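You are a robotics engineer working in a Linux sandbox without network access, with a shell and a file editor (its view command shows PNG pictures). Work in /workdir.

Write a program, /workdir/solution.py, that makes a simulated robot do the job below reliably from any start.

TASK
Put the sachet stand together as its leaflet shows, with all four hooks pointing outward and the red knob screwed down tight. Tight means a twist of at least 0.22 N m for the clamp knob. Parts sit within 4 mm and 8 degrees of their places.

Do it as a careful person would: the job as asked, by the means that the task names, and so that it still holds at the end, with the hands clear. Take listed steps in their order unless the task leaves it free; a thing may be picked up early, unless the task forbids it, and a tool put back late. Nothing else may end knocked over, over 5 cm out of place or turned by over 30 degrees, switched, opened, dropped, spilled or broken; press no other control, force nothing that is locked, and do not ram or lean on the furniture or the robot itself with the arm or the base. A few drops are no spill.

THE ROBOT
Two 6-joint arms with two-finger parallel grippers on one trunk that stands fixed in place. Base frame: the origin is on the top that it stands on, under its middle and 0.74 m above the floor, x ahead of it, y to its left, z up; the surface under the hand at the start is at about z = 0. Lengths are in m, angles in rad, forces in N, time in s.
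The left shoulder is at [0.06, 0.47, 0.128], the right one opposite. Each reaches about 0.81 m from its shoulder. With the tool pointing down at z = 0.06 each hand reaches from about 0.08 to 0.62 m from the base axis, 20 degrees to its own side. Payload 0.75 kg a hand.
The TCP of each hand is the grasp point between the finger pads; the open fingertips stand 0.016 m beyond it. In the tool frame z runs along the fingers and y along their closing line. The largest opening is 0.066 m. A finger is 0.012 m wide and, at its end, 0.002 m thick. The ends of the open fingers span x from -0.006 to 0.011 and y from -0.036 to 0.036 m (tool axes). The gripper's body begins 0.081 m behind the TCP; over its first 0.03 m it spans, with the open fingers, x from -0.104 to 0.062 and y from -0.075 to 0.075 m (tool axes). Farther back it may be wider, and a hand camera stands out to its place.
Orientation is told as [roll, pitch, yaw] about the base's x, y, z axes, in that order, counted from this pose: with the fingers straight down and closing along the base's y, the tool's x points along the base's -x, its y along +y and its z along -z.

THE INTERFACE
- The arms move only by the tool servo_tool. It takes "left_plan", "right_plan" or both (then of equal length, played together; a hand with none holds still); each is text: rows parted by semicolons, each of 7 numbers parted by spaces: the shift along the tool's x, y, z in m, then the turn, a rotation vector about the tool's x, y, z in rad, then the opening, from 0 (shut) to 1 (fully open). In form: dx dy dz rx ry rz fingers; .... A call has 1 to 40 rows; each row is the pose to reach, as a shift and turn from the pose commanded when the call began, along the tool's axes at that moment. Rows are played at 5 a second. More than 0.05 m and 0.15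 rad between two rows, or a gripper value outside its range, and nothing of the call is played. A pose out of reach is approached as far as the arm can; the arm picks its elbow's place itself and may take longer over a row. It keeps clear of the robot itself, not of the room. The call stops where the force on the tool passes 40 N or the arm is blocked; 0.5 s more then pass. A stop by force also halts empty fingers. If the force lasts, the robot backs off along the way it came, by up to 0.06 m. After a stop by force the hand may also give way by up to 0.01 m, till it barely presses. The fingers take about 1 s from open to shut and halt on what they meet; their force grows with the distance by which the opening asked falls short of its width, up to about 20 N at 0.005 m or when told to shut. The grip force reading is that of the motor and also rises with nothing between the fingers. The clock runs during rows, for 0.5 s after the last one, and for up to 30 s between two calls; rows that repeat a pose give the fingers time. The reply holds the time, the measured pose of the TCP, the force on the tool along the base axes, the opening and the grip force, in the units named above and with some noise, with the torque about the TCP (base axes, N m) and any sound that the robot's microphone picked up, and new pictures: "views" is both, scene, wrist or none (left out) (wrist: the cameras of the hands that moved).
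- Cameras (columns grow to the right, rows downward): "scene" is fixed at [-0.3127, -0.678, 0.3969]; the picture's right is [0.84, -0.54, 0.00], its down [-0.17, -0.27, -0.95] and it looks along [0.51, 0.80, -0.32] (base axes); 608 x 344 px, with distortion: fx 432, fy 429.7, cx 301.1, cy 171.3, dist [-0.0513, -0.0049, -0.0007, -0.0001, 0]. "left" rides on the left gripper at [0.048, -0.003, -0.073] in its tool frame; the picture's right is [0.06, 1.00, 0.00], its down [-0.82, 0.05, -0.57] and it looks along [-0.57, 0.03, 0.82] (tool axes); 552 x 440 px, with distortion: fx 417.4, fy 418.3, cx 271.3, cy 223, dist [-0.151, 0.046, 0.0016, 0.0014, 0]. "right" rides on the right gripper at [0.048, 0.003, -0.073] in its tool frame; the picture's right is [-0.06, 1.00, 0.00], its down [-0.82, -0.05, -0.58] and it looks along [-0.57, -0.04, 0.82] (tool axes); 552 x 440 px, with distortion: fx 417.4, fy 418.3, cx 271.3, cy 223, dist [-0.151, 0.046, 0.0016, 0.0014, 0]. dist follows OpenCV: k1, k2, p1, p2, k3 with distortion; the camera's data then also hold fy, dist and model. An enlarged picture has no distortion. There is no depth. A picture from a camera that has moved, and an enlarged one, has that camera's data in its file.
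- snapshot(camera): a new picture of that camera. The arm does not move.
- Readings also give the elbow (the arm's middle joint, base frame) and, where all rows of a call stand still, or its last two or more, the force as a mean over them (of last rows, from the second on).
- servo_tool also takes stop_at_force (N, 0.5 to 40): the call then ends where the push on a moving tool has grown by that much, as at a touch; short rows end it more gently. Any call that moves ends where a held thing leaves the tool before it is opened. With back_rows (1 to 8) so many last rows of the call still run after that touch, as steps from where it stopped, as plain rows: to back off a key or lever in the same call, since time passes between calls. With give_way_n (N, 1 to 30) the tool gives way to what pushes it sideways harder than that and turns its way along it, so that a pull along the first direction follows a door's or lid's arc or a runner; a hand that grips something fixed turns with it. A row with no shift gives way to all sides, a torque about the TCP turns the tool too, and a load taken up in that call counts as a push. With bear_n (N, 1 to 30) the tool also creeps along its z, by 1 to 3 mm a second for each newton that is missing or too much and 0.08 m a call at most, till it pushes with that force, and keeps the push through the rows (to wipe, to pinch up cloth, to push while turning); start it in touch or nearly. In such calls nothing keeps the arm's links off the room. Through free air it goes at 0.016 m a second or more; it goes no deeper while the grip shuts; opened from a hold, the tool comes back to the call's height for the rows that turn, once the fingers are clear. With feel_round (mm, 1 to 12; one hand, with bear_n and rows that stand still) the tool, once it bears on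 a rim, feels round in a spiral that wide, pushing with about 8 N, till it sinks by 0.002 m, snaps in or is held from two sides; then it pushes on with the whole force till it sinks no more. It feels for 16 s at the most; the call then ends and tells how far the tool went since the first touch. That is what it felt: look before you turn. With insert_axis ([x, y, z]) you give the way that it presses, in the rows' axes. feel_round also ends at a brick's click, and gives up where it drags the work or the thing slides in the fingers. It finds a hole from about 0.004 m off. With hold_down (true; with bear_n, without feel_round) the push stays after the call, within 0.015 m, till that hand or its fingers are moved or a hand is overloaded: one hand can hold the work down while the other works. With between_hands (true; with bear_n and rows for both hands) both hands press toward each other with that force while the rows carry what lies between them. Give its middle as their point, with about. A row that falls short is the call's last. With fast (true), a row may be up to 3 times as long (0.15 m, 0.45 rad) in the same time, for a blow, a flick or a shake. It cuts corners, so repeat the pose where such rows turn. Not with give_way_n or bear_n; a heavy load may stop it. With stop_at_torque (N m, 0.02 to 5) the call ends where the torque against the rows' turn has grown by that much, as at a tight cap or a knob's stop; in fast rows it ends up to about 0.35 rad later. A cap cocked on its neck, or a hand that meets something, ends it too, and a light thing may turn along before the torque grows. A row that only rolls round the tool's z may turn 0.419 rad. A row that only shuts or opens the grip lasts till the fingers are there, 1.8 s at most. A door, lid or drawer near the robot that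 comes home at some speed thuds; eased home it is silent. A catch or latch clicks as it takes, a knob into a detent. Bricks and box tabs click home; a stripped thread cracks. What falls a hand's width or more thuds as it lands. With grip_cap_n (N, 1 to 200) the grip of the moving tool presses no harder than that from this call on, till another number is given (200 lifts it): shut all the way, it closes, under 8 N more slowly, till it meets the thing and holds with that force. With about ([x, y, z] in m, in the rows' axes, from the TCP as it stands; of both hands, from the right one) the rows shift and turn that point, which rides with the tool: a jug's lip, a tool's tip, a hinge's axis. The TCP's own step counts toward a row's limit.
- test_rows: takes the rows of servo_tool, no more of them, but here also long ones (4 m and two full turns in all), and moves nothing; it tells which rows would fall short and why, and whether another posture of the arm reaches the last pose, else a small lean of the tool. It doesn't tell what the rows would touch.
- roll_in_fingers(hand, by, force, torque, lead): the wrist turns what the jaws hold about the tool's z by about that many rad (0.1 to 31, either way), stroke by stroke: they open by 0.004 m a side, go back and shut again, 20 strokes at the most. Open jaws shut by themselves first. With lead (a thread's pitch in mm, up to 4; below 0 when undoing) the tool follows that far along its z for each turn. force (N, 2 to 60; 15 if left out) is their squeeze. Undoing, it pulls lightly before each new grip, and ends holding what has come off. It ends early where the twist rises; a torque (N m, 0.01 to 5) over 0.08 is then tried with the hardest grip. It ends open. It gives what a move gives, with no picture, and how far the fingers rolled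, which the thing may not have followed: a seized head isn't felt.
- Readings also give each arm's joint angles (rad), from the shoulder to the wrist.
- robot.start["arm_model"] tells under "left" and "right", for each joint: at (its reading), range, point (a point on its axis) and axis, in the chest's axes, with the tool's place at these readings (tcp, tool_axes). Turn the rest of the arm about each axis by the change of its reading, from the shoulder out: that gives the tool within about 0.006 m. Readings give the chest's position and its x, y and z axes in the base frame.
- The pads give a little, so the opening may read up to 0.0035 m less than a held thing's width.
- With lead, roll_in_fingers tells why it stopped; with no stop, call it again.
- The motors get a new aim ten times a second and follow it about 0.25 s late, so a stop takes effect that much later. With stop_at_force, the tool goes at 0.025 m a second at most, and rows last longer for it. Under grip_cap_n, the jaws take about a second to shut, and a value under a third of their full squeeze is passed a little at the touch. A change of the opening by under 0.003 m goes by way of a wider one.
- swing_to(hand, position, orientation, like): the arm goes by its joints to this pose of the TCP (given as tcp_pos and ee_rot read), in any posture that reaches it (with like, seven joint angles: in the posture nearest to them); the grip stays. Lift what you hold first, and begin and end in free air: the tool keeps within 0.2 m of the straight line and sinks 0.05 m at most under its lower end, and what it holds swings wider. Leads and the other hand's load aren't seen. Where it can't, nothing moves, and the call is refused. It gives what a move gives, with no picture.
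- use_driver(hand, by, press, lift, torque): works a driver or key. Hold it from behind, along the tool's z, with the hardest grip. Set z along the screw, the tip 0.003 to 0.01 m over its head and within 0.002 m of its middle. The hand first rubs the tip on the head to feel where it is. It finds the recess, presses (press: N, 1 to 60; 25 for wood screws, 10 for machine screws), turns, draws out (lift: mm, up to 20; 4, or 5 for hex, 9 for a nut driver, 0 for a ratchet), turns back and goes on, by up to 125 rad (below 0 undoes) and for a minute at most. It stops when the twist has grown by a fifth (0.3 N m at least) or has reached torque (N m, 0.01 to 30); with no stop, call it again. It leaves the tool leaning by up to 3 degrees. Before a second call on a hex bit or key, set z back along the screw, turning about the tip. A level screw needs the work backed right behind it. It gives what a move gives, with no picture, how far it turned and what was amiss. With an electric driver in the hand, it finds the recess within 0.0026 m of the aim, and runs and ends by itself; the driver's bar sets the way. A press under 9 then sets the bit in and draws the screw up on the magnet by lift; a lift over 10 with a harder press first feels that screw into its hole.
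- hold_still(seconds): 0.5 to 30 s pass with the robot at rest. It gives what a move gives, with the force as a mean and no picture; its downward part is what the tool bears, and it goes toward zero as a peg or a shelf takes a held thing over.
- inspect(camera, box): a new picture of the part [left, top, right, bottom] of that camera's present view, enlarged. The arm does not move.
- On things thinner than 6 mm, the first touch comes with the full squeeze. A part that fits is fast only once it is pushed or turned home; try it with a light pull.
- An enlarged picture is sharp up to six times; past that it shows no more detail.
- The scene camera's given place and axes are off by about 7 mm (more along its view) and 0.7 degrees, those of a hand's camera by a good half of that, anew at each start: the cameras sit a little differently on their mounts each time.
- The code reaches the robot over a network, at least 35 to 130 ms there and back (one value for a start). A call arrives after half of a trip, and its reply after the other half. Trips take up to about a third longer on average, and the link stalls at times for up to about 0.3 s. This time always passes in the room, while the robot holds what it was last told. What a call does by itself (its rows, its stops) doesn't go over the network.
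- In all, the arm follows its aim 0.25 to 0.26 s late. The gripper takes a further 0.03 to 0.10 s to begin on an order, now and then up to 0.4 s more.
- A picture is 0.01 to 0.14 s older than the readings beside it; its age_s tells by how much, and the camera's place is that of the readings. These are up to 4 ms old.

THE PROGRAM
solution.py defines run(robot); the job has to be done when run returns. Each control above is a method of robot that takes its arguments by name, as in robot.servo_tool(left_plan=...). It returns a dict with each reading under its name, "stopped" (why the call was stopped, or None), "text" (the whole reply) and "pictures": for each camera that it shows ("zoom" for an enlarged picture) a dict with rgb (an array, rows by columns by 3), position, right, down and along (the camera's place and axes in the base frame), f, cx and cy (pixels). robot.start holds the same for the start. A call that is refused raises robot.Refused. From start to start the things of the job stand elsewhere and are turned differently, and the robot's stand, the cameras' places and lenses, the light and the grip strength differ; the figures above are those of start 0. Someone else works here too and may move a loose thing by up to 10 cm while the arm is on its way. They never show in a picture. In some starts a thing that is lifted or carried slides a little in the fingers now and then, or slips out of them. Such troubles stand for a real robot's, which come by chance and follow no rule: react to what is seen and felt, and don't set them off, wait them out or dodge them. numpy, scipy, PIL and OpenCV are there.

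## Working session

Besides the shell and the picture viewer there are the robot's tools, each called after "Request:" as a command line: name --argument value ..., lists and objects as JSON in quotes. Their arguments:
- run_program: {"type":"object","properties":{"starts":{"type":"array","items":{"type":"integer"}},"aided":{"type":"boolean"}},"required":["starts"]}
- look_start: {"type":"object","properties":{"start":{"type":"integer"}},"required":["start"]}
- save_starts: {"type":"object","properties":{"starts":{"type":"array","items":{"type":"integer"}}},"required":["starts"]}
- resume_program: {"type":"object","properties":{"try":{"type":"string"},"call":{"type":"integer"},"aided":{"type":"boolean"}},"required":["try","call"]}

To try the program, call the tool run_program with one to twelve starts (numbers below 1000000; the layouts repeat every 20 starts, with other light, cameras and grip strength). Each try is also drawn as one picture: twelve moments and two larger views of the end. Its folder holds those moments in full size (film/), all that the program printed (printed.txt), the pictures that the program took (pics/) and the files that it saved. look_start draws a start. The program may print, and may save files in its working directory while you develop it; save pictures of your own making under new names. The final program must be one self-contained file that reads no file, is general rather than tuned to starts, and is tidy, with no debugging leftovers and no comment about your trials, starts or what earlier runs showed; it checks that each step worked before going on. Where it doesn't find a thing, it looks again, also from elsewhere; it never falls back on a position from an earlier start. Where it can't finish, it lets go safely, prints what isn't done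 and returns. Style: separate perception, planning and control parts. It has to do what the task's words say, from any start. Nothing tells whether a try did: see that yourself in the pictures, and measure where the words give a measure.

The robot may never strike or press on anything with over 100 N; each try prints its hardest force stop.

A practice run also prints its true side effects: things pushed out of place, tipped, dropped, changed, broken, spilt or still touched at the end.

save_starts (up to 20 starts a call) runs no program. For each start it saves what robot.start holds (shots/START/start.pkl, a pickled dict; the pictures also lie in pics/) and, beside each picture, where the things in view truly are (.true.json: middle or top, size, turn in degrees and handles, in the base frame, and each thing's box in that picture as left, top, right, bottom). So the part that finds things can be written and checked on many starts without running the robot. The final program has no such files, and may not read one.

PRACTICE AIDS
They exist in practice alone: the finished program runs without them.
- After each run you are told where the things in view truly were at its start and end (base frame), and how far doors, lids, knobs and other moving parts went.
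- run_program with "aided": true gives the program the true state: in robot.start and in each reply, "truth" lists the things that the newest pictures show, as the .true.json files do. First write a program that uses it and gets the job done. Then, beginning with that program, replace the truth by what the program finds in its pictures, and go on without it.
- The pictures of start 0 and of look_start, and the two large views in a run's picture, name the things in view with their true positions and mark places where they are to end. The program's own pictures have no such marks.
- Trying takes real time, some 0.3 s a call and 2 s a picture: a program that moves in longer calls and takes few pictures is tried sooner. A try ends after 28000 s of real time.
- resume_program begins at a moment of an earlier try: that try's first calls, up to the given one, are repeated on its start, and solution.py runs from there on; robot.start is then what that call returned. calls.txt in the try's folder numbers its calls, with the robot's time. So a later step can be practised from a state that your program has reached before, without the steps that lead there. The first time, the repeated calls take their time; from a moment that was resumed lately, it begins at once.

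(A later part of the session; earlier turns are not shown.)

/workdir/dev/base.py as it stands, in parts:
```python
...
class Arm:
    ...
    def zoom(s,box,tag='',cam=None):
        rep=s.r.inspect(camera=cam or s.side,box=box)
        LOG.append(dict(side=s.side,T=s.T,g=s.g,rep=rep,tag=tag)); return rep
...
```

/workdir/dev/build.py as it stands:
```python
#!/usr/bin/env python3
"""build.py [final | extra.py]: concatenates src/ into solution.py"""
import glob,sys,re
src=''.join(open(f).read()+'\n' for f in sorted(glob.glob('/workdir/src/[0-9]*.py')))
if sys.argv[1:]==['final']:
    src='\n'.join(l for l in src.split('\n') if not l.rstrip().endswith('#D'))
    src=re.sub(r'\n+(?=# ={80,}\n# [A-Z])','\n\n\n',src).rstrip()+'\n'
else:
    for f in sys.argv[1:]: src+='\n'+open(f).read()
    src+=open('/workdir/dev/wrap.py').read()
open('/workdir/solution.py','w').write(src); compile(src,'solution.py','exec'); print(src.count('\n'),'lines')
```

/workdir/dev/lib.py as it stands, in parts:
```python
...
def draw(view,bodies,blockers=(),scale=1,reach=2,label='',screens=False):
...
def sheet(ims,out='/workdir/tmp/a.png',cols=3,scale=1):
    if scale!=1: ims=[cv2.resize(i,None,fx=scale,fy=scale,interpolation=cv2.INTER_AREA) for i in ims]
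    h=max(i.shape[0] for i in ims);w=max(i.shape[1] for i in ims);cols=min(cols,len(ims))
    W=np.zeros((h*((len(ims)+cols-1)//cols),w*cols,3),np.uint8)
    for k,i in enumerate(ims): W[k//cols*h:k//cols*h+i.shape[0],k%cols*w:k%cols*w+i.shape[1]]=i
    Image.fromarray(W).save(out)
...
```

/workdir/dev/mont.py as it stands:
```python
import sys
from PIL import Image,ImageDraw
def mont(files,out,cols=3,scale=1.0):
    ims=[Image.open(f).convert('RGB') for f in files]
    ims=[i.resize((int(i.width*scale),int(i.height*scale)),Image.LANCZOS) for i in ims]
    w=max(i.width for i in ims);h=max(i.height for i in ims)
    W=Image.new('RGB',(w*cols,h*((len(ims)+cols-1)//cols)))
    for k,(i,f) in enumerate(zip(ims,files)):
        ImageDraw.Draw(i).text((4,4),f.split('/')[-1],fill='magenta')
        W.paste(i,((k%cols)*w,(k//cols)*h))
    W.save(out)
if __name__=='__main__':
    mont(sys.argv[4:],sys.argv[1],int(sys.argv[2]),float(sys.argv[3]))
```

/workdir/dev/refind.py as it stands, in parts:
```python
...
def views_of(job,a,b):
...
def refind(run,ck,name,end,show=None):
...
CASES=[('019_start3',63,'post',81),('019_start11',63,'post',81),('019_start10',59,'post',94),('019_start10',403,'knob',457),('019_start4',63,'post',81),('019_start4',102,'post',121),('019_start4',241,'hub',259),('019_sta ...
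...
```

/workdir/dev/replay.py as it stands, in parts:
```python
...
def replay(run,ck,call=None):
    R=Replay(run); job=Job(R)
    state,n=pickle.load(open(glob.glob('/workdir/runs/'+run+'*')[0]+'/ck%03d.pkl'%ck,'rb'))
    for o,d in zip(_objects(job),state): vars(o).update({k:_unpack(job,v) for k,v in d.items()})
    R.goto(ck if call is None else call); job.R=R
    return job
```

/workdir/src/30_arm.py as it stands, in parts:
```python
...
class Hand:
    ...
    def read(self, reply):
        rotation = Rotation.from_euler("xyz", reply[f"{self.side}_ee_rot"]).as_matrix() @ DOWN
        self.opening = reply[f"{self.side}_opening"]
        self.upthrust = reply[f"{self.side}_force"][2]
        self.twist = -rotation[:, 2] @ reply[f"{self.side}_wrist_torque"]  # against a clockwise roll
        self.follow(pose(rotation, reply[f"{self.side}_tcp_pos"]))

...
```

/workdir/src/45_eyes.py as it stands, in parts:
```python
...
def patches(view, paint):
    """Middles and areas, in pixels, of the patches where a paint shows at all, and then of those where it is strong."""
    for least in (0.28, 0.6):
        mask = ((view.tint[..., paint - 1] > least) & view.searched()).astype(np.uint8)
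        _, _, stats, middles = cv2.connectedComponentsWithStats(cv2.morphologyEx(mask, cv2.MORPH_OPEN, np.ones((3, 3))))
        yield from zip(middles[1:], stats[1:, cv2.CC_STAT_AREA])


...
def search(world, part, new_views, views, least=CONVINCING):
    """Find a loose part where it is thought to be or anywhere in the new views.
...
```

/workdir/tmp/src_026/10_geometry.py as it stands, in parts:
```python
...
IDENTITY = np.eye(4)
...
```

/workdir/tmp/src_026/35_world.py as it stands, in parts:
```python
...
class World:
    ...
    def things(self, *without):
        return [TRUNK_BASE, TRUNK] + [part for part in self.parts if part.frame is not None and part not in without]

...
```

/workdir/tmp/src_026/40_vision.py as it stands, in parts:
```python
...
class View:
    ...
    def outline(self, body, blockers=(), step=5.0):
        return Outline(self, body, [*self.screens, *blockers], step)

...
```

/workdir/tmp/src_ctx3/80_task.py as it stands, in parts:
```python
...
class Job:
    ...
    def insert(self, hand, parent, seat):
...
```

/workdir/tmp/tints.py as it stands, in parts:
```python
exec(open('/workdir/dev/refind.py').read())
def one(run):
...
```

```bash
cd /workdir && cat > tmp/resurvey.py <<'EOF'
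exec(open('/workdir/dev/refind.py').read())
log=lambda *a:None
for run in sys.argv[1:]:
    job=replay(run,41); w=job.world
    for h in w.hands: h.fix=IDENTITY
    views=views_of(job,0,41); parts=[*w.hooks,w.knob]; old=[p.centre if p.frame is not None else None for p in parts]
    for p in parts+[w.hub]: p.frame=None; p.first_seen=None
    t=time.time(); s=run
    for p in parts:
        sh=search(w,p,views,views)
        s+=' %.2f/%s'%(sh,'none' if p.frame is None else '%.0f'%(min(np.linalg.norm(p.centre-o) for o in old if o is not None)*1e3))
    print(s,'t %.0f'%(time.time()-t),flush=True)
EOF
(python3 tmp/resurvey.py $(ls runs | grep -E "^(021|028)_" | sed 's/$//') > tmp/o1.txt 2>&1 &) ; python3 tmp/resurvey.py $(ls runs | grep -E "^026_") > tmp/o2.txt 2>&1; sleep 5; cat tmp/o1.txt tmp/o2.txt; python3 dev/refind.py 3 7 8 | grep "=="
```

```text
021_start23 0.80/0 0.81/1 0.81/1 0.80/1 0.93/0 t 25
021_start25 0.84/1 0.83/1 0.81/1 0.85/0 0.97/0 t 28
021_start26 0.82/0 0.84/0 0.81/0 0.81/0 0.98/0 t 33
021_start30 0.84/0 0.85/0 0.80/0 0.90/0 0.96/1 t 29
021_start31 0.78/0 0.78/0 0.78/0 0.84/0 0.92/0 t 30
021_start37 0.83/0 0.82/1 0.80/1 0.77/1 0.89/0 t 29
021_start38 0.82/0 0.85/0 0.76/0 0.79/0 0.95/0 t 31
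021_start39 0.86/0 0.81/0 0.85/1 0.88/1 0.96/0 t 36
028_start107 0.81/0 0.84/0 0.86/0 0.85/0 0.94/0 t 28
028_start108 0.80/1 0.81/0 0.76/1 0.81/0 0.94/0 t 42
026_start40 0.79/0 0.82/0 0.81/1 0.84/1 0.88/1 t 41
026_start41 0.79/0 0.81/0 0.81/0 0.79/0 0.97/0 t 26
026_start42 0.79/0 0.82/0 0.86/0 0.83/0 0.97/0 t 28
026_start44 0.80/0 0.83/0 0.82/0 0.76/1 0.94/0 t 33
026_start47 0.77/0 0.81/0 0.88/0 0.82/1 0.93/1 t 27
026_start48 0.80/0 0.83/1 0.76/0 0.75/0 0.92/0 t 56
026_start49 0.73/0 0.85/0 0.84/0 0.77/0 0.89/0 t 33
026_start52 0.87/0 0.85/0 0.78/1 0.81/1 0.96/0 t 30
026_start53 0.86/0 0.87/0 0.87/1 0.79/0 0.89/1 t 33
026_start54 0.85/0 0.85/0 0.84/0 0.79/0 0.94/0 t 25
026_start55 0.90/0 0.78/0 0.81/0 0.81/0 0.83/0 t 48
026_start56 0.78/0 0.84/0 0.87/0 0.72/0 0.91/0 t 49
== 019_start10 403 knob 0.75 [482. 134.  17.] 71 [(array([463., 157.,  26.]), 106)] t 18
== 019_start4 346 knob 0.88 [ -30. -159.   24.] 179 [(array([ -32., -160.,   24.]), 180)] t 15
== 019_start4 573 hook 0.81 [ 269. -203.   30.] 178 [(array([ 265., -202.,   27.]), 180), (array([  84., -174.,    7.]), 16), (array([ 345., -279.,   16.]), 90), (array([374., -77.,  16.]), 90)] t 20
```

```bash
cd /workdir && cat > tmp/r3.py <<'EOF'
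exec(open('/workdir/dev/refind.py').read())
if sys.argv[1]=='old':
    src=open('/workdir/src/45_eyes.py').read().replace('(0.28, 0.6)','(0.6,)'); exec(src)
job,part,ims=refind(*CASES[3])
if sys.argv[1]!='old':
    vs=views_of(job,408,457); sheet([draw(v,[part],job.world.things()) for v in vs if len(v.outline(part,job.world.things()).points)>10],cols=4,scale=.8)
EOF
ls src; python3 tmp/r3.py old | cut -c1-150 | tail -14; echo; python3 tmp/r3.py new | cut -c1-150 | tail -24
```

```text
00_head.py
10_geometry.py
20_shapes.py
25_parts.py
30_arm.py
35_world.py
40_vision.py
45_eyes.py
50_planning.py
70_control.py
80_task.py
search knob 0.11 [298.7 -81.4  23.   -1.1   0.8 110.5]
search knob 0.53 [463.7 105.4  20.3 -51.1  80.4  64.6]
  shaken 0.51 [465.9 105.4  16.3 -54.5  69.6  63.3]
search knob 0.14 [ 271.8  -55.5   22.8   -0.3    0.3 -135.5]
search knob 0.07 [281.2 -47.2  23.   -0.1   0.3  -0.9]
search knob 0.15 [270.7 -58.1  23.2  -0.5  -0.4  65.5]
search knob 0.15 [ 263.4 -115.    33.1  -47.3   65.5   38.1]
search knob 0.09 [274.5 -39.9  34.   83.9  27.3 -98.9]
search knob 0.11 [275.2 -53.2  33.7  63.8  50.4 -67.1]
search knob 0.03 [246.3  -5.   56.7 -11.4 178.8   0.5]
search knob 0.18 [ 270.8 -122.6   33.6  -72.7   49.4   92. ]
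search knob 0.62 [452.7 172.1  24.6  41.7  89.2 -42.1]
  shaken 0.85 [449.5 170.   32.5  41.8 100.  -34.1]
== 019_start10 403 knob 0.85 [465. 153.  26.] 106 [(array([463., 157.,  26.]), 106)] t 55

search knob 0.13 [ 266.8 -169.5    9.1   -1.6    0.3  -36. ]
search knob 0.12 [297.  -25.4  33.5  45.8  70.6 -73.7]
search knob 0.71 [496.1 116.   10.3 -78.2  43.5 116.4]
  shaken 0.75 [496.4 117.    9.6 -78.2  39.1 114.5]
== 019_start10 403 knob 0.75 [482. 134.  17.] 71 [(array([463., 157.,  26.]), 106)] t 19
```

```bash
cd /workdir && cp -r src tmp/src_032 && python3 dev/build.py final && python3 dev/lint.py; grep -n "log(\|shot(\|checkpoint\|truth\|#D" solution.py
```

```text
2364 lines
1190:            return View(self.robot.snapshot(camera=name)["pictures"][name], camera, screens, riders)
```

Request:
run_program --starts '[112,113,114,115,116,117,118,119,127,128,120,121]' --aided false

```text
start 112: the program ran to its end; ended at 1228 s after 569 calls; force stops 0; side effects: none; picture: runs/032_start112/film.png
truly, at the start (base frame, m): stand foot middle [0.264, -0.035, 0.033], turned -90.0 degrees; square post middle [0.394, 0.095, 0.092], turned -90.0 degrees; cross hub middle [0.272, 0.185, 0.017], turned -155.0 degrees; display hook middle [0.282, -0.239, 0.016], turned -165.0 degrees; display hook middle [0.129, -0.128, 0.007], turned 98.0 degrees; display hook middle [0.373, -0.213, 0.016], turned 128.0 degrees; display hook middle [0.387, -0.036, 0.016], turned 55.0 degrees; clamp knob middle [0.45, 0.115, 0.033], turned -175.0 degrees; stand kit board middle [0.309, -0.035, 0.017], turned -90.0 degrees; stand leaflet middle [0.579, -0.035, 0.133], turned -90.0 degrees; yellow duster middle [0.365, 0.435, 0.014]
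truly, at the end (base frame, m): stand foot middle [0.264, -0.035, 0.033], turned -90.0 degrees; square post middle [0.264, -0.035, 0.108], turned 180.0 degrees; cross hub middle [0.264, -0.035, 0.168], turned 177.0 degrees; display hook middle [0.192, -0.032, 0.18], turned 177.0 degrees; display hook middle [0.267, 0.036, 0.18], turned 87.0 degrees; display hook middle [0.261, -0.106, 0.18], turned -92.0 degrees; display hook middle [0.335, -0.038, 0.18], turned -2.0 degrees; clamp knob middle [0.264, -0.035, 0.199], turned -90.0 degrees; yellow duster middle [0.365, 0.435, 0.014]; red dishcloth middle [0.398, -0.514, 0.019]; stand kit board middle [0.309, -0.035, 0.017], turned -90.0 degrees

start 113: the program ran to its end; ended at 978 s after 491 calls; force stops 0; side effects: none; picture: runs/032_start113/film.png
truly, at the start (base frame, m): stand foot middle [0.214, -0.035, 0.033], turned -90.0 degrees; square post middle [0.344, 0.095, 0.092], turned -90.0 degrees; cross hub middle [0.138, 0.155, 0.017], turned -157.0 degrees; display hook middle [0.139, -0.28, 0.011], turned 80.0 degrees; display hook middle [0.05, -0.165, 0.007], turned 119.0 degrees; display hook middle [0.4, -0.057, 0.016], turned -34.0 degrees; display hook middle [0.349, -0.218, 0.029], turned -90.0 degrees; clamp knob middle [0.371, 0.14, 0.033], turned 106.0 degrees; stand kit board middle [0.259, -0.035, 0.017], turned -90.0 degrees; stand leaflet middle [0.529, -0.035, 0.133], turned -90.0 degrees; red dishcloth middle [0.348, -0.514, 0.019]
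truly, at the end (base frame, m): stand foot middle [0.214, -0.035, 0.033], turned -90.0 degrees; square post middle [0.214, -0.035, 0.108], turned -90.0 degrees; cross hub middle [0.214, -0.034, 0.168], turned -179.0 degrees; display hook middle [0.215, -0.106, 0.18], turned -89.0 degrees; display hook middle [0.213, 0.037, 0.18], turned 91.0 degrees; display hook middle [0.142, -0.035, 0.18], turned -179.0 degrees; display hook middle [0.286, -0.034, 0.18], turned 1.0 degrees; clamp knob middle [0.214, -0.035, 0.199], turned -138.0 degrees; yellow duster middle [0.315, 0.435, 0.014]; red dishcloth middle [0.348, -0.514, 0.019]; stand kit board middle [0.259, -0.035, 0.017], turned -90.0 degrees

start 114: the program ran to its end; ended at 1086 s after 580 calls; force stops 0; side effects: none; picture: runs/032_start114/film.png
truly, at the start (base frame, m): stand foot middle [0.214, 0.015, 0.033], turned -90.0 degrees; square post middle [0.344, 0.145, 0.092], turned -90.0 degrees; cross hub middle [0.201, 0.247, 0.017], turned -153.0 degrees; display hook middle [0.297, -0.194, 0.016], turned -59.0 degrees; display hook middle [0.4, -0.202, 0.016], turned -45.0 degrees; display hook middle [0.335, -0.009, 0.016], turned 98.0 degrees; display hook middle [0.11, -0.199, 0.016], turned -103.0 degrees; clamp knob middle [0.294, 0.187, 0.033], turned 6.0 degrees; stand kit board middle [0.259, 0.015, 0.017], turned -90.0 degrees; stand leaflet middle [0.529, 0.015, 0.133], turned -90.0 degrees; red dishcloth middle [0.348, -0.464, 0.019]; yellow duster middle [0.315, 0.485, 0.014]
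truly, at the end (base frame, m): stand foot middle [0.214, 0.015, 0.033], turned -90.0 degrees; square post middle [0.214, 0.015, 0.108], turned -180.0 degrees; cross hub middle [0.214, 0.014, 0.168], turned 179.0 degrees; display hook middle [0.286, 0.012, 0.18], turned -2.0 degrees; display hook middle [0.143, 0.015, 0.18], turned 179.0 degrees; display hook middle [0.214, 0.086, 0.18], turned 90.0 degrees; display hook middle [0.213, -0.057, 0.18], turned -91.0 degrees; clamp knob middle [0.214, 0.015, 0.199], turned -173.0 degrees; red dishcloth middle [0.348, -0.464, 0.019]; yellow duster middle [0.315, 0.485, 0.014]; stand kit board middle [0.259, 0.015, 0.017], turned -90.0 degrees

start 115: the program ran to its end; ended at 1045 s after 535 calls; force stops 0; side effects: none; picture: runs/032_start115/film.png
truly, at the start (base frame, m): stand foot middle [0.164, 0.015, 0.033], turned -90.0 degrees; square post middle [0.294, 0.145, 0.092], turned -90.0 degrees; cross hub middle [0.098, 0.277, 0.015], turned 82.0 degrees; display hook middle [0.065, -0.162, 0.012], turned -34.0 degrees; display hook middle [0.157, -0.223, 0.012], turned 98.0 degrees; display hook middle [0.223, -0.172, 0.016], turned -17.0 degrees; display hook middle [0.302, -0.216, 0.016], turned -91.0 degrees; clamp knob middle [0.181, 0.35, 0.024], turned -54.0 degrees; stand leaflet middle [0.478, -0.021, 0.133], turned -91.0 degrees; stand kit board middle [0.209, 0.015, 0.017], turned -90.0 degrees; red dishcloth middle [0.298, -0.464, 0.019]; yellow duster middle [0.264, 0.485, 0.014]
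truly, at the end (base frame, m): stand foot middle [0.164, 0.015, 0.033], turned -90.0 degrees; square post middle [0.164, 0.015, 0.108], turned -90.0 degrees; cross hub middle [0.164, 0.015, 0.168], turned 178.0 degrees; display hook middle [0.236, 0.013, 0.18], turned -2.0 degrees; display hook middle [0.165, 0.087, 0.18], turned 89.0 degrees; display hook middle [0.162, -0.056, 0.18], turned -91.0 degrees; display hook middle [0.092, 0.017, 0.18], turned 179.0 degrees; clamp knob middle [0.164, 0.015, 0.199], turned -170.0 degrees; red dishcloth middle [0.298, -0.464, 0.019]; yellow duster middle [0.264, 0.485, 0.014]; stand kit board middle [0.209, 0.015, 0.017], turned -90.0 degrees; stand leaflet middle [0.478, -0.021, 0.133], turned -91.0 degrees

start 116: the program ran to its end; ended at 1069 s after 553 calls; force stops 0; side effects: none; picture: runs/032_start116/film.png
truly, at the start (base frame, m): stand foot middle [0.19, -0.018, 0.033], turned -58.0 degrees; square post middle [0.394, 0.095, 0.092], turned -90.0 degrees; cross hub middle [0.16, 0.18, 0.017], turned 103.0 degrees; display hook middle [0.199, -0.279, 0.016], turned -26.0 degrees; display hook middle [0.095, -0.236, 0.007], turned -145.0 degrees; display hook middle [0.372, -0.239, 0.016], turned 95.0 degrees; display hook middle [0.399, -0.218, 0.029], turned -90.0 degrees; clamp knob middle [0.296, 0.166, 0.033], turned -79.0 degrees; stand kit board middle [0.309, -0.035, 0.017], turned -90.0 degrees; stand leaflet middle [0.579, -0.056, 0.133], turned -91.0 degrees; red dishcloth middle [0.398, -0.514, 0.019]; yellow duster middle [0.365, 0.435, 0.014]
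truly, at the end (base frame, m): stand foot middle [0.19, -0.018, 0.033], turned -58.0 degrees; square post middle [0.19, -0.017, 0.108], turned -147.0 degrees; cross hub middle [0.19, -0.017, 0.168], turned 120.0 degrees; display hook middle [0.129, -0.053, 0.18], turned -149.0 degrees; display hook middle [0.251, 0.02, 0.18], turned 31.0 degrees; display hook middle [0.154, 0.045, 0.18], turned 121.0 degrees; display hook middle [0.226, -0.079, 0.18], turned -60.0 degrees; clamp knob middle [0.19, -0.017, 0.199], turned 52.0 degrees; yellow duster middle [0.365, 0.435, 0.014]; red dishcloth middle [0.398, -0.514, 0.019]; stand kit board middle [0.309, -0.035, 0.017], turned -90.0 degrees

start 117: the program ran to its end; ended at 1111 s after 568 calls; force stops 0; side effects: none; picture: runs/032_start117/film.png
truly, at the start (base frame, m): stand foot middle [0.164, -0.035, 0.033], turned -90.0 degrees; square post middle [0.294, 0.095, 0.092], turned -90.0 degrees; cross hub middle [0.148, 0.239, 0.014], turned 51.0 degrees; display hook middle [0.07, -0.247, 0.013], turned -60.0 degrees; display hook middle [0.003, -0.192, 0.007], turned -92.0 degrees; display hook middle [0.23, -0.246, 0.016], turned 81.0 degrees; display hook middle [0.323, -0.118, 0.016], turned 98.0 degrees; clamp knob middle [0.308, 0.025, 0.033], turned 168.0 degrees; stand leaflet middle [0.475, -0.05, 0.133], turned -91.0 degrees; stand kit board middle [0.209, -0.035, 0.017], turned -90.0 degrees; red dishcloth middle [0.298, -0.514, 0.019]; yellow duster middle [0.264, 0.435, 0.014]
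truly, at the end (base frame, m): stand foot middle [0.164, -0.035, 0.033], turned -91.0 degrees; square post middle [0.164, -0.035, 0.108], turned -91.0 degrees; cross hub middle [0.164, -0.035, 0.168], turned -93.0 degrees; display hook middle [0.161, -0.107, 0.18], turned -93.0 degrees; display hook middle [0.168, 0.036, 0.18], turned 88.0 degrees; display hook middle [0.092, -0.032, 0.18], turned 177.0 degrees; display hook middle [0.236, -0.039, 0.18], turned -3.0 degrees; clamp knob middle [0.164, -0.035, 0.199], turned -44.0 degrees; yellow duster middle [0.264, 0.435, 0.014]; red dishcloth middle [0.298, -0.514, 0.019]; stand kit board middle [0.209, -0.035, 0.017], turned -90.0 degrees; stand leaflet middle [0.475, -0.05, 0.133], turned -91.0 degrees

start 118: the program ran to its end; ended at 1012 s after 513 calls; force stops 0; side effects: none; picture: runs/032_start118/film.png
truly, at the start (base frame, m): stand foot middle [0.214, 0.015, 0.033], turned -90.0 degrees; square post middle [0.344, 0.145, 0.092], turned -90.0 degrees; cross hub middle [0.216, 0.261, 0.017], turned -36.0 degrees; display hook middle [0.112, -0.173, 0.012], turned 27.0 degrees; display hook middle [0.221, -0.236, 0.011], turned 57.0 degrees; display hook middle [0.372, -0.089, 0.016], turned 97.0 degrees; display hook middle [0.32, -0.208, 0.016], turned 1.0 degrees; clamp knob middle [0.349, 0.191, 0.033], turned 96.0 degrees; stand leaflet middle [0.536, 0.032, 0.133], turned -91.0 degrees; stand kit board middle [0.259, 0.015, 0.017], turned -90.0 degrees; red dishcloth middle [0.348, -0.464, 0.019]
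truly, at the end (base frame, m): stand foot middle [0.214, 0.015, 0.033], turned -90.0 degrees; square post middle [0.214, 0.015, 0.108], turned -91.0 degrees; cross hub middle [0.214, 0.015, 0.168], turned 178.0 degrees; display hook middle [0.285, 0.011, 0.18], turned -3.0 degrees; display hook middle [0.143, 0.018, 0.18], turned 178.0 degrees; display hook middle [0.216, 0.087, 0.18], turned 89.0 degrees; display hook middle [0.212, -0.056, 0.18], turned -92.0 degrees; clamp knob middle [0.214, 0.015, 0.199], turned -134.0 degrees; red dishcloth middle [0.348, -0.464, 0.019]; yellow duster middle [0.314, 0.485, 0.014]; stand kit board middle [0.259, 0.015, 0.017], turned -90.0 degrees

start 119: the program ran to its end; ended at 1035 s after 559 calls; force stops 0; side effects: none; picture: runs/032_start119/film.png
truly, at the start (base frame, m): stand foot middle [0.301, -0.004, 0.033], turned -92.0 degrees; square post middle [0.436, 0.121, 0.092], turned -92.0 degrees; cross hub middle [0.383, 0.202, 0.017], turned 71.0 degrees; display hook middle [0.236, -0.238, 0.013], turned 83.0 degrees; display hook middle [0.13, -0.242, 0.007], turned -133.0 degrees; display hook middle [0.304, -0.168, 0.016], turned -169.0 degrees; display hook middle [0.413, -0.064, 0.016], turned 59.0 degrees; clamp knob middle [0.477, 0.114, 0.033], turned 3.0 degrees; stand kit board middle [0.346, -0.006, 0.017], turned -92.0 degrees; stand leaflet middle [0.629, 0.015, 0.133], turned -90.0 degrees; red dishcloth middle [0.448, -0.464, 0.019]; yellow duster middle [0.415, 0.485, 0.014]
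truly, at the end (base frame, m): stand foot middle [0.302, -0.004, 0.033], turned -92.0 degrees; square post middle [0.302, -0.003, 0.108], turned -92.0 degrees; cross hub middle [0.302, -0.003, 0.168], turned 91.0 degrees; display hook middle [0.231, -0.005, 0.18], turned -179.0 degrees; display hook middle [0.373, -0.002, 0.18], turned 1.0 degrees; display hook middle [0.304, -0.075, 0.18], turned -88.0 degrees; display hook middle [0.3, 0.068, 0.18], turned 92.0 degrees; clamp knob middle [0.302, -0.003, 0.199], turned 145.0 degrees; yellow duster middle [0.415, 0.485, 0.014]; red dishcloth middle [0.448, -0.464, 0.019]

start 127: the program ran to its end; ended at 1162 s after 644 calls; force stops 0; side effects: none; picture: runs/032_start127/film.png
truly, at the start (base frame, m): stand foot middle [0.215, -0.003, 0.033], turned -54.0 degrees; square post middle [0.394, 0.095, 0.092], turned -90.0 degrees; cross hub middle [0.269, 0.186, 0.017], turned 52.0 degrees; display hook middle [0.214, -0.265, 0.014], turned 82.0 degrees; display hook middle [0.435, -0.159, 0.016], turned 82.0 degrees; display hook middle [0.339, -0.244, 0.016], turned -104.0 degrees; display hook middle [0.159, -0.262, 0.01], turned -82.0 degrees; clamp knob middle [0.417, 0.279, 0.024], turned -97.0 degrees; stand kit board middle [0.309, -0.035, 0.017], turned -90.0 degrees; red dishcloth middle [0.398, -0.514, 0.019]; stand leaflet middle [0.579, -0.035, 0.133], turned -90.0 degrees
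truly, at the end (base frame, m): stand foot middle [0.215, -0.003, 0.033], turned -54.0 degrees; square post middle [0.215, -0.003, 0.108], turned -55.0 degrees; cross hub middle [0.216, -0.003, 0.168], turned 33.0 degrees; display hook middle [0.177, 0.057, 0.18], turned 122.0 degrees; display hook middle [0.255, -0.063, 0.18], turned -57.0 degrees; display hook middle [0.276, 0.036, 0.18], turned 33.0 degrees; display hook middle [0.157, -0.043, 0.18], turned -145.0 degrees; clamp knob middle [0.215, -0.003, 0.199], turned 54.0 degrees; yellow duster middle [0.364, 0.435, 0.014]; red dishcloth middle [0.398, -0.514, 0.019]; stand kit board middle [0.309, -0.035, 0.017], turned -90.0 degrees

start 128: the program ran to its end; ended at 1211 s after 616 calls; force stops 0; side effects: none; picture: runs/032_start128/film.png
truly, at the start (base frame, m): stand foot middle [0.204, -0.033, 0.033], turned 109.0 degrees; square post middle [0.294, 0.095, 0.092], turned -90.0 degrees; cross hub middle [0.126, 0.217, 0.017], turned -124.0 degrees; display hook middle [0.126, -0.269, 0.014], turned 113.0 degrees; display hook middle [0.236, -0.236, 0.016], turned 20.0 degrees; display hook middle [0.038, -0.18, 0.007], turned -79.0 degrees; display hook middle [0.361, -0.112, 0.016], turned -91.0 degrees; clamp knob middle [0.29, 0.276, 0.024], turned -54.0 degrees; stand leaflet middle [0.479, -0.035, 0.133], turned -90.0 degrees; stand kit board middle [0.209, -0.035, 0.017], turned -90.0 degrees; red dishcloth middle [0.298, -0.514, 0.019]; yellow duster middle [0.265, 0.435, 0.014]
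truly, at the end (base frame, m): stand foot middle [0.204, -0.033, 0.033], turned 109.0 degrees; square post middle [0.204, -0.032, 0.108], turned 19.0 degrees; cross hub middle [0.204, -0.032, 0.168], turned 106.0 degrees; display hook middle [0.184, 0.036, 0.18], turned 106.0 degrees; display hook middle [0.273, -0.013, 0.18], turned 16.0 degrees; display hook middle [0.224, -0.101, 0.18], turned -74.0 degrees; display hook middle [0.136, -0.052, 0.18], turned -164.0 degrees; clamp knob middle [0.204, -0.032, 0.199], turned 83.0 degrees; yellow duster middle [0.265, 0.435, 0.014]; red dishcloth middle [0.298, -0.514, 0.019]; stand kit board middle [0.209, -0.035, 0.017], turned -90.0 degrees; stand leaflet middle [0.479, -0.035, 0.133], turned -90.0 degrees

start 120: the program ran to its end; ended at 1090 s after 585 calls; force stops 0; side effects: none; picture: runs/032_start120/film.png
truly, at the start (base frame, m): stand foot middle [0.164, 0.015, 0.033], turned -90.0 degrees; square post middle [0.294, 0.145, 0.092], turned -90.0 degrees; cross hub middle [0.119, 0.192, 0.017], turned 177.0 degrees; display hook middle [-0.005, -0.199, 0.007], turned -139.0 degrees; display hook middle [0.259, -0.141, 0.016], turned -107.0 degrees; display hook middle [0.289, -0.029, 0.016], turned 40.0 degrees; clamp knob middle [0.296, -0.074, 0.033], turned -74.0 degrees; stand leaflet middle [0.483, -0.012, 0.133], turned -89.0 degrees; stand kit board middle [0.209, 0.015, 0.017], turned -90.0 degrees; red dishcloth middle [0.298, -0.464, 0.019]; yellow duster middle [0.264, 0.485, 0.014]
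truly, at the end (base frame, m): stand foot middle [0.164, 0.015, 0.033], turned -90.0 degrees; square post middle [0.164, 0.015, 0.108], turned -89.0 degrees; cross hub middle [0.164, 0.015, 0.168], turned 179.0 degrees; display hook middle [0.093, 0.017, 0.18], turned 178.0 degrees; display hook middle [0.236, 0.014, 0.18], turned -1.0 degrees; display hook middle [0.163, -0.056, 0.18], turned -91.0 degrees; display hook middle [0.166, 0.087, 0.18], turned 88.0 degrees; clamp knob middle [0.164, 0.015, 0.199], turned 59.0 degrees; red dishcloth middle [0.298, -0.464, 0.019]; yellow duster middle [0.264, 0.485, 0.014]; stand kit board middle [0.209, 0.015, 0.017], turned -90.0 degrees

start 121: the program ran to its end; ended at 1064 s after 533 calls; force stops 0; side effects: none; picture: runs/032_start121/film.png
truly, at the start (base frame, m): stand foot middle [0.257, -0.013, 0.033], turned -90.0 degrees; square post middle [0.388, 0.116, 0.092], turned -90.0 degrees; cross hub middle [0.273, 0.246, 0.015], turned 66.0 degrees; display hook middle [0.266, -0.235, 0.016], turned 86.0 degrees; display hook middle [0.417, -0.264, 0.011], turned 113.0 degrees; display hook middle [0.236, -0.13, 0.016], turned -178.0 degrees; display hook middle [0.225, -0.254, 0.012], turned 78.0 degrees; clamp knob middle [0.412, -0.087, 0.033], turned 61.0 degrees; stand kit board middle [0.302, -0.014, 0.017], turned -90.0 degrees; stand leaflet middle [0.579, -0.035, 0.133], turned -90.0 degrees; red dishcloth middle [0.398, -0.514, 0.019]; yellow duster middle [0.364, 0.435, 0.014]
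truly, at the end (base frame, m): stand foot middle [0.257, -0.013, 0.033], turned -90.0 degrees; square post middle [0.257, -0.014, 0.108], turned -91.0 degrees; cross hub middle [0.257, -0.014, 0.168], turned -2.0 degrees; display hook middle [0.26, 0.058, 0.18], turned 88.0 degrees; display hook middle [0.185, -0.01, 0.18], turned 177.0 degrees; display hook middle [0.329, -0.016, 0.18], turned -1.0 degrees; display hook middle [0.253, -0.085, 0.18], turned -93.0 degrees; clamp knob middle [0.257, -0.014, 0.199], turned -178.0 degrees; yellow duster middle [0.364, 0.435, 0.014]; red dishcloth middle [0.398, -0.514, 0.019]; stand kit board middle [0.302, -0.014, 0.017], turned -90.0 degrees
```

```bash
cd /workdir; for d in runs/032_*; do echo "$d printed=[$(cat $d/printed.txt | tr '\n' ' ')] searches: $(ls $d/pics | grep 'scene.png' | sed 's/_scene.png//' | tail -n +3 | tr '\n' ' ') re-aims: $(grep swing_to $d/calls.txt | tail -n +3 | awk '{print $1}' | tr '\n' ' ')"; done; ls runs/032_start112/film; python3 - <<'EOF'
import glob
from PIL import Image,ImageDraw
W=Image.new('RGB',(1600,1200))
for k,d in enumerate(sorted(glob.glob('/workdir/runs/032_*'))):
    z=sorted(glob.glob(d+'/pics/*zoom.png'))
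    im=Image.open(sorted(glob.glob(d+'/film/*'))[-1]).convert('RGB'); 
    a=Image.open(z[-1]).convert('RGB'); a.thumbnail((400,400))
    ImageDraw.Draw(a).text((4,4),d[-3:],fill='magenta'); W.paste(a,(k%4*400,k//4*400))
W.crop((0,0,1600,1120)).save('/workdir/tmp/a.png')
EOF
```

```text
runs/032_start112 printed=[] searches:  re-aims: 
runs/032_start113 printed=[] searches: 161 198  re-aims: 
runs/032_start114 printed=[] searches:  re-aims: 
runs/032_start115 printed=[] searches:  re-aims: 
runs/032_start116 printed=[] searches:  re-aims: 
runs/032_start117 printed=[] searches:  re-aims: 
runs/032_start118 printed=[] searches:  re-aims: 
runs/032_start119 printed=[] searches:  re-aims: 
runs/032_start120 printed=[] searches: 116  re-aims: 
runs/032_start121 printed=[] searches:  re-aims: 
runs/032_start127 printed=[] searches:  re-aims: 
runs/032_start128 printed=[] searches: 196 211  re-aims: 
00_0s.png
01_25s.png
02_69s.png
03_125s.png
04_198s.png
05_252s.png
06_360s.png
07_466s.png
08_684s.png
09_867s.png
10_1154s.png
11_1228s.png
```

```bash
cd /workdir && python3 - <<'EOF'
import glob,sys
sys.path.insert(0,'dev')
from mont import mont
fs=[]
for s,n in ((113,161),(113,198),(120,116),(128,196),(128,211)):
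    P=sorted(glob.glob(f'runs/032_start{s}/pics/*.png'))
    num=lambda f:int(f.split('/')[-1][:3])
    before=[f for f in P if num(f)<n and 'zoom' not in f][-4:]
    fs+=before+[f for f in P if n<=num(f)<=n+1]
mont(fs,'tmp/b.png',6,.5)
EOF
```

```text
(no output)
```

View /workdir/tmp/a.png

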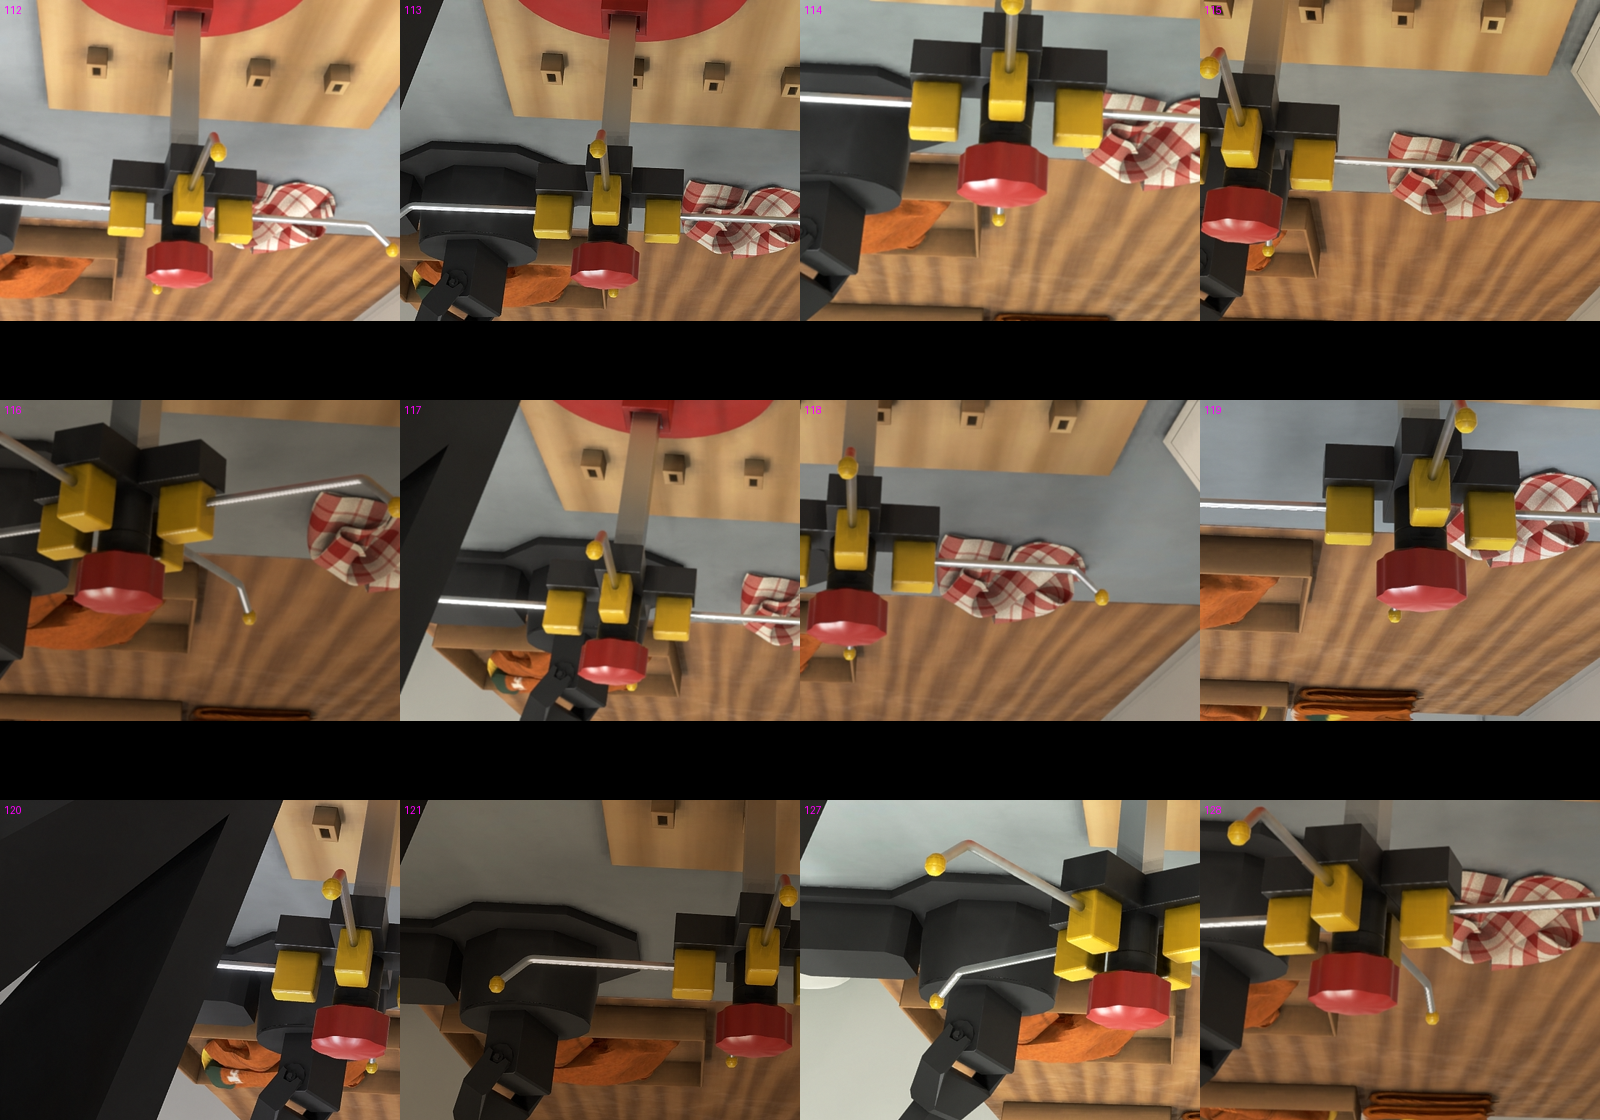

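View /workdir/tmp/b.png

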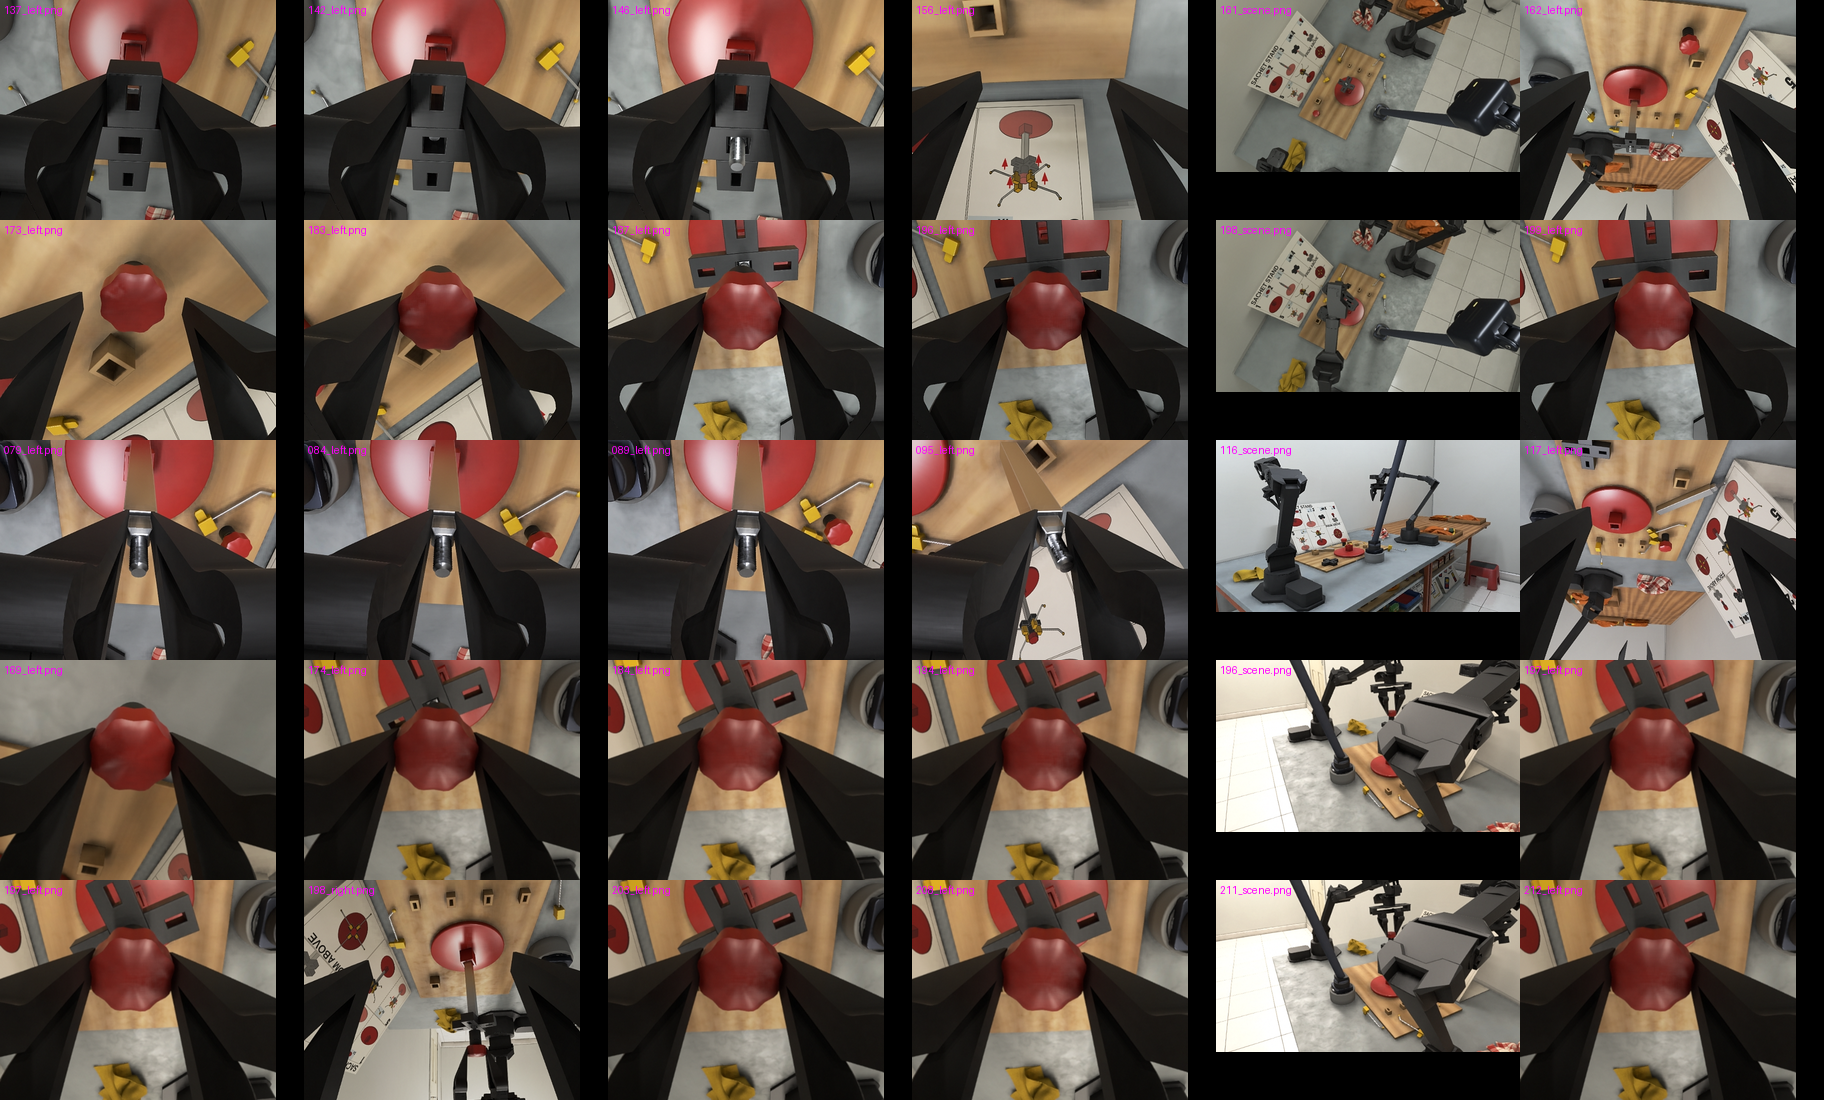

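```bash
cd /workdir && python3 - <<'EOF'
import glob,sys
sys.path.insert(0,'dev')
from mont import mont
P=sorted(glob.glob('runs/032_start120/pics/*.png')); num=lambda f:int(f.split('/')[-1][:3])
fs=[f for f in P if 66<=num(f)<=118]; print(len(fs))
mont(fs,'tmp/b.png',6,.42)
EOF
sed -n '52,112p' runs/032_start120/calls.txt | awk '{printf "%s:%s:%s ", $1,$2,substr($4,1,4)}'
```

```text
24
52:127.7:serv 53:129.1:serv 54:130.8:serv 55:131.9:hold 56:132.0:insp 57:132.2:insp 58:132.4:snap 59:136.4:serv 60:137.5:hold 61:137.7:insp 62:137.8:insp 63:138.0:snap 64:138.9:serv 65:140.0:hold 66:140.1:insp 67:140.3:insp 68:140.5:snap 69:142.2:serv 70:143.3:hold 71:143.4:insp 72:143.6:insp 73:143.8:snap 74:147.5:serv 75:148.7:hold 76:148.8:insp 77:149.0:insp 78:149.2:snap 79:160.1:serv 80:161.6:serv 81:162.9:serv 82:164.5:serv 83:165.8:serv 84:168.4:serv 85:171.5:serv 86:173.4:serv 87:174.5:hold 88:174.6:insp 89:174.8:insp 90:174.9:insp 91:183.2:hold 92:183.3:insp 93:183.5:insp 94:183.7:insp 95:190.9:hold 96:191.1:snap 97:191.2:snap 98:191.3:snap 99:224.0:serv 100:225.0:serv 101:226.1:hold 102:226.2:snap 103:227.9:serv 104:229.3:serv 105:230.5:hold 106:230.6:snap 107:232.3:serv 108:233.2:serv 109:234.1:serv 110:235.1:serv 111:236.5:serv 112:238.6:serv 
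```

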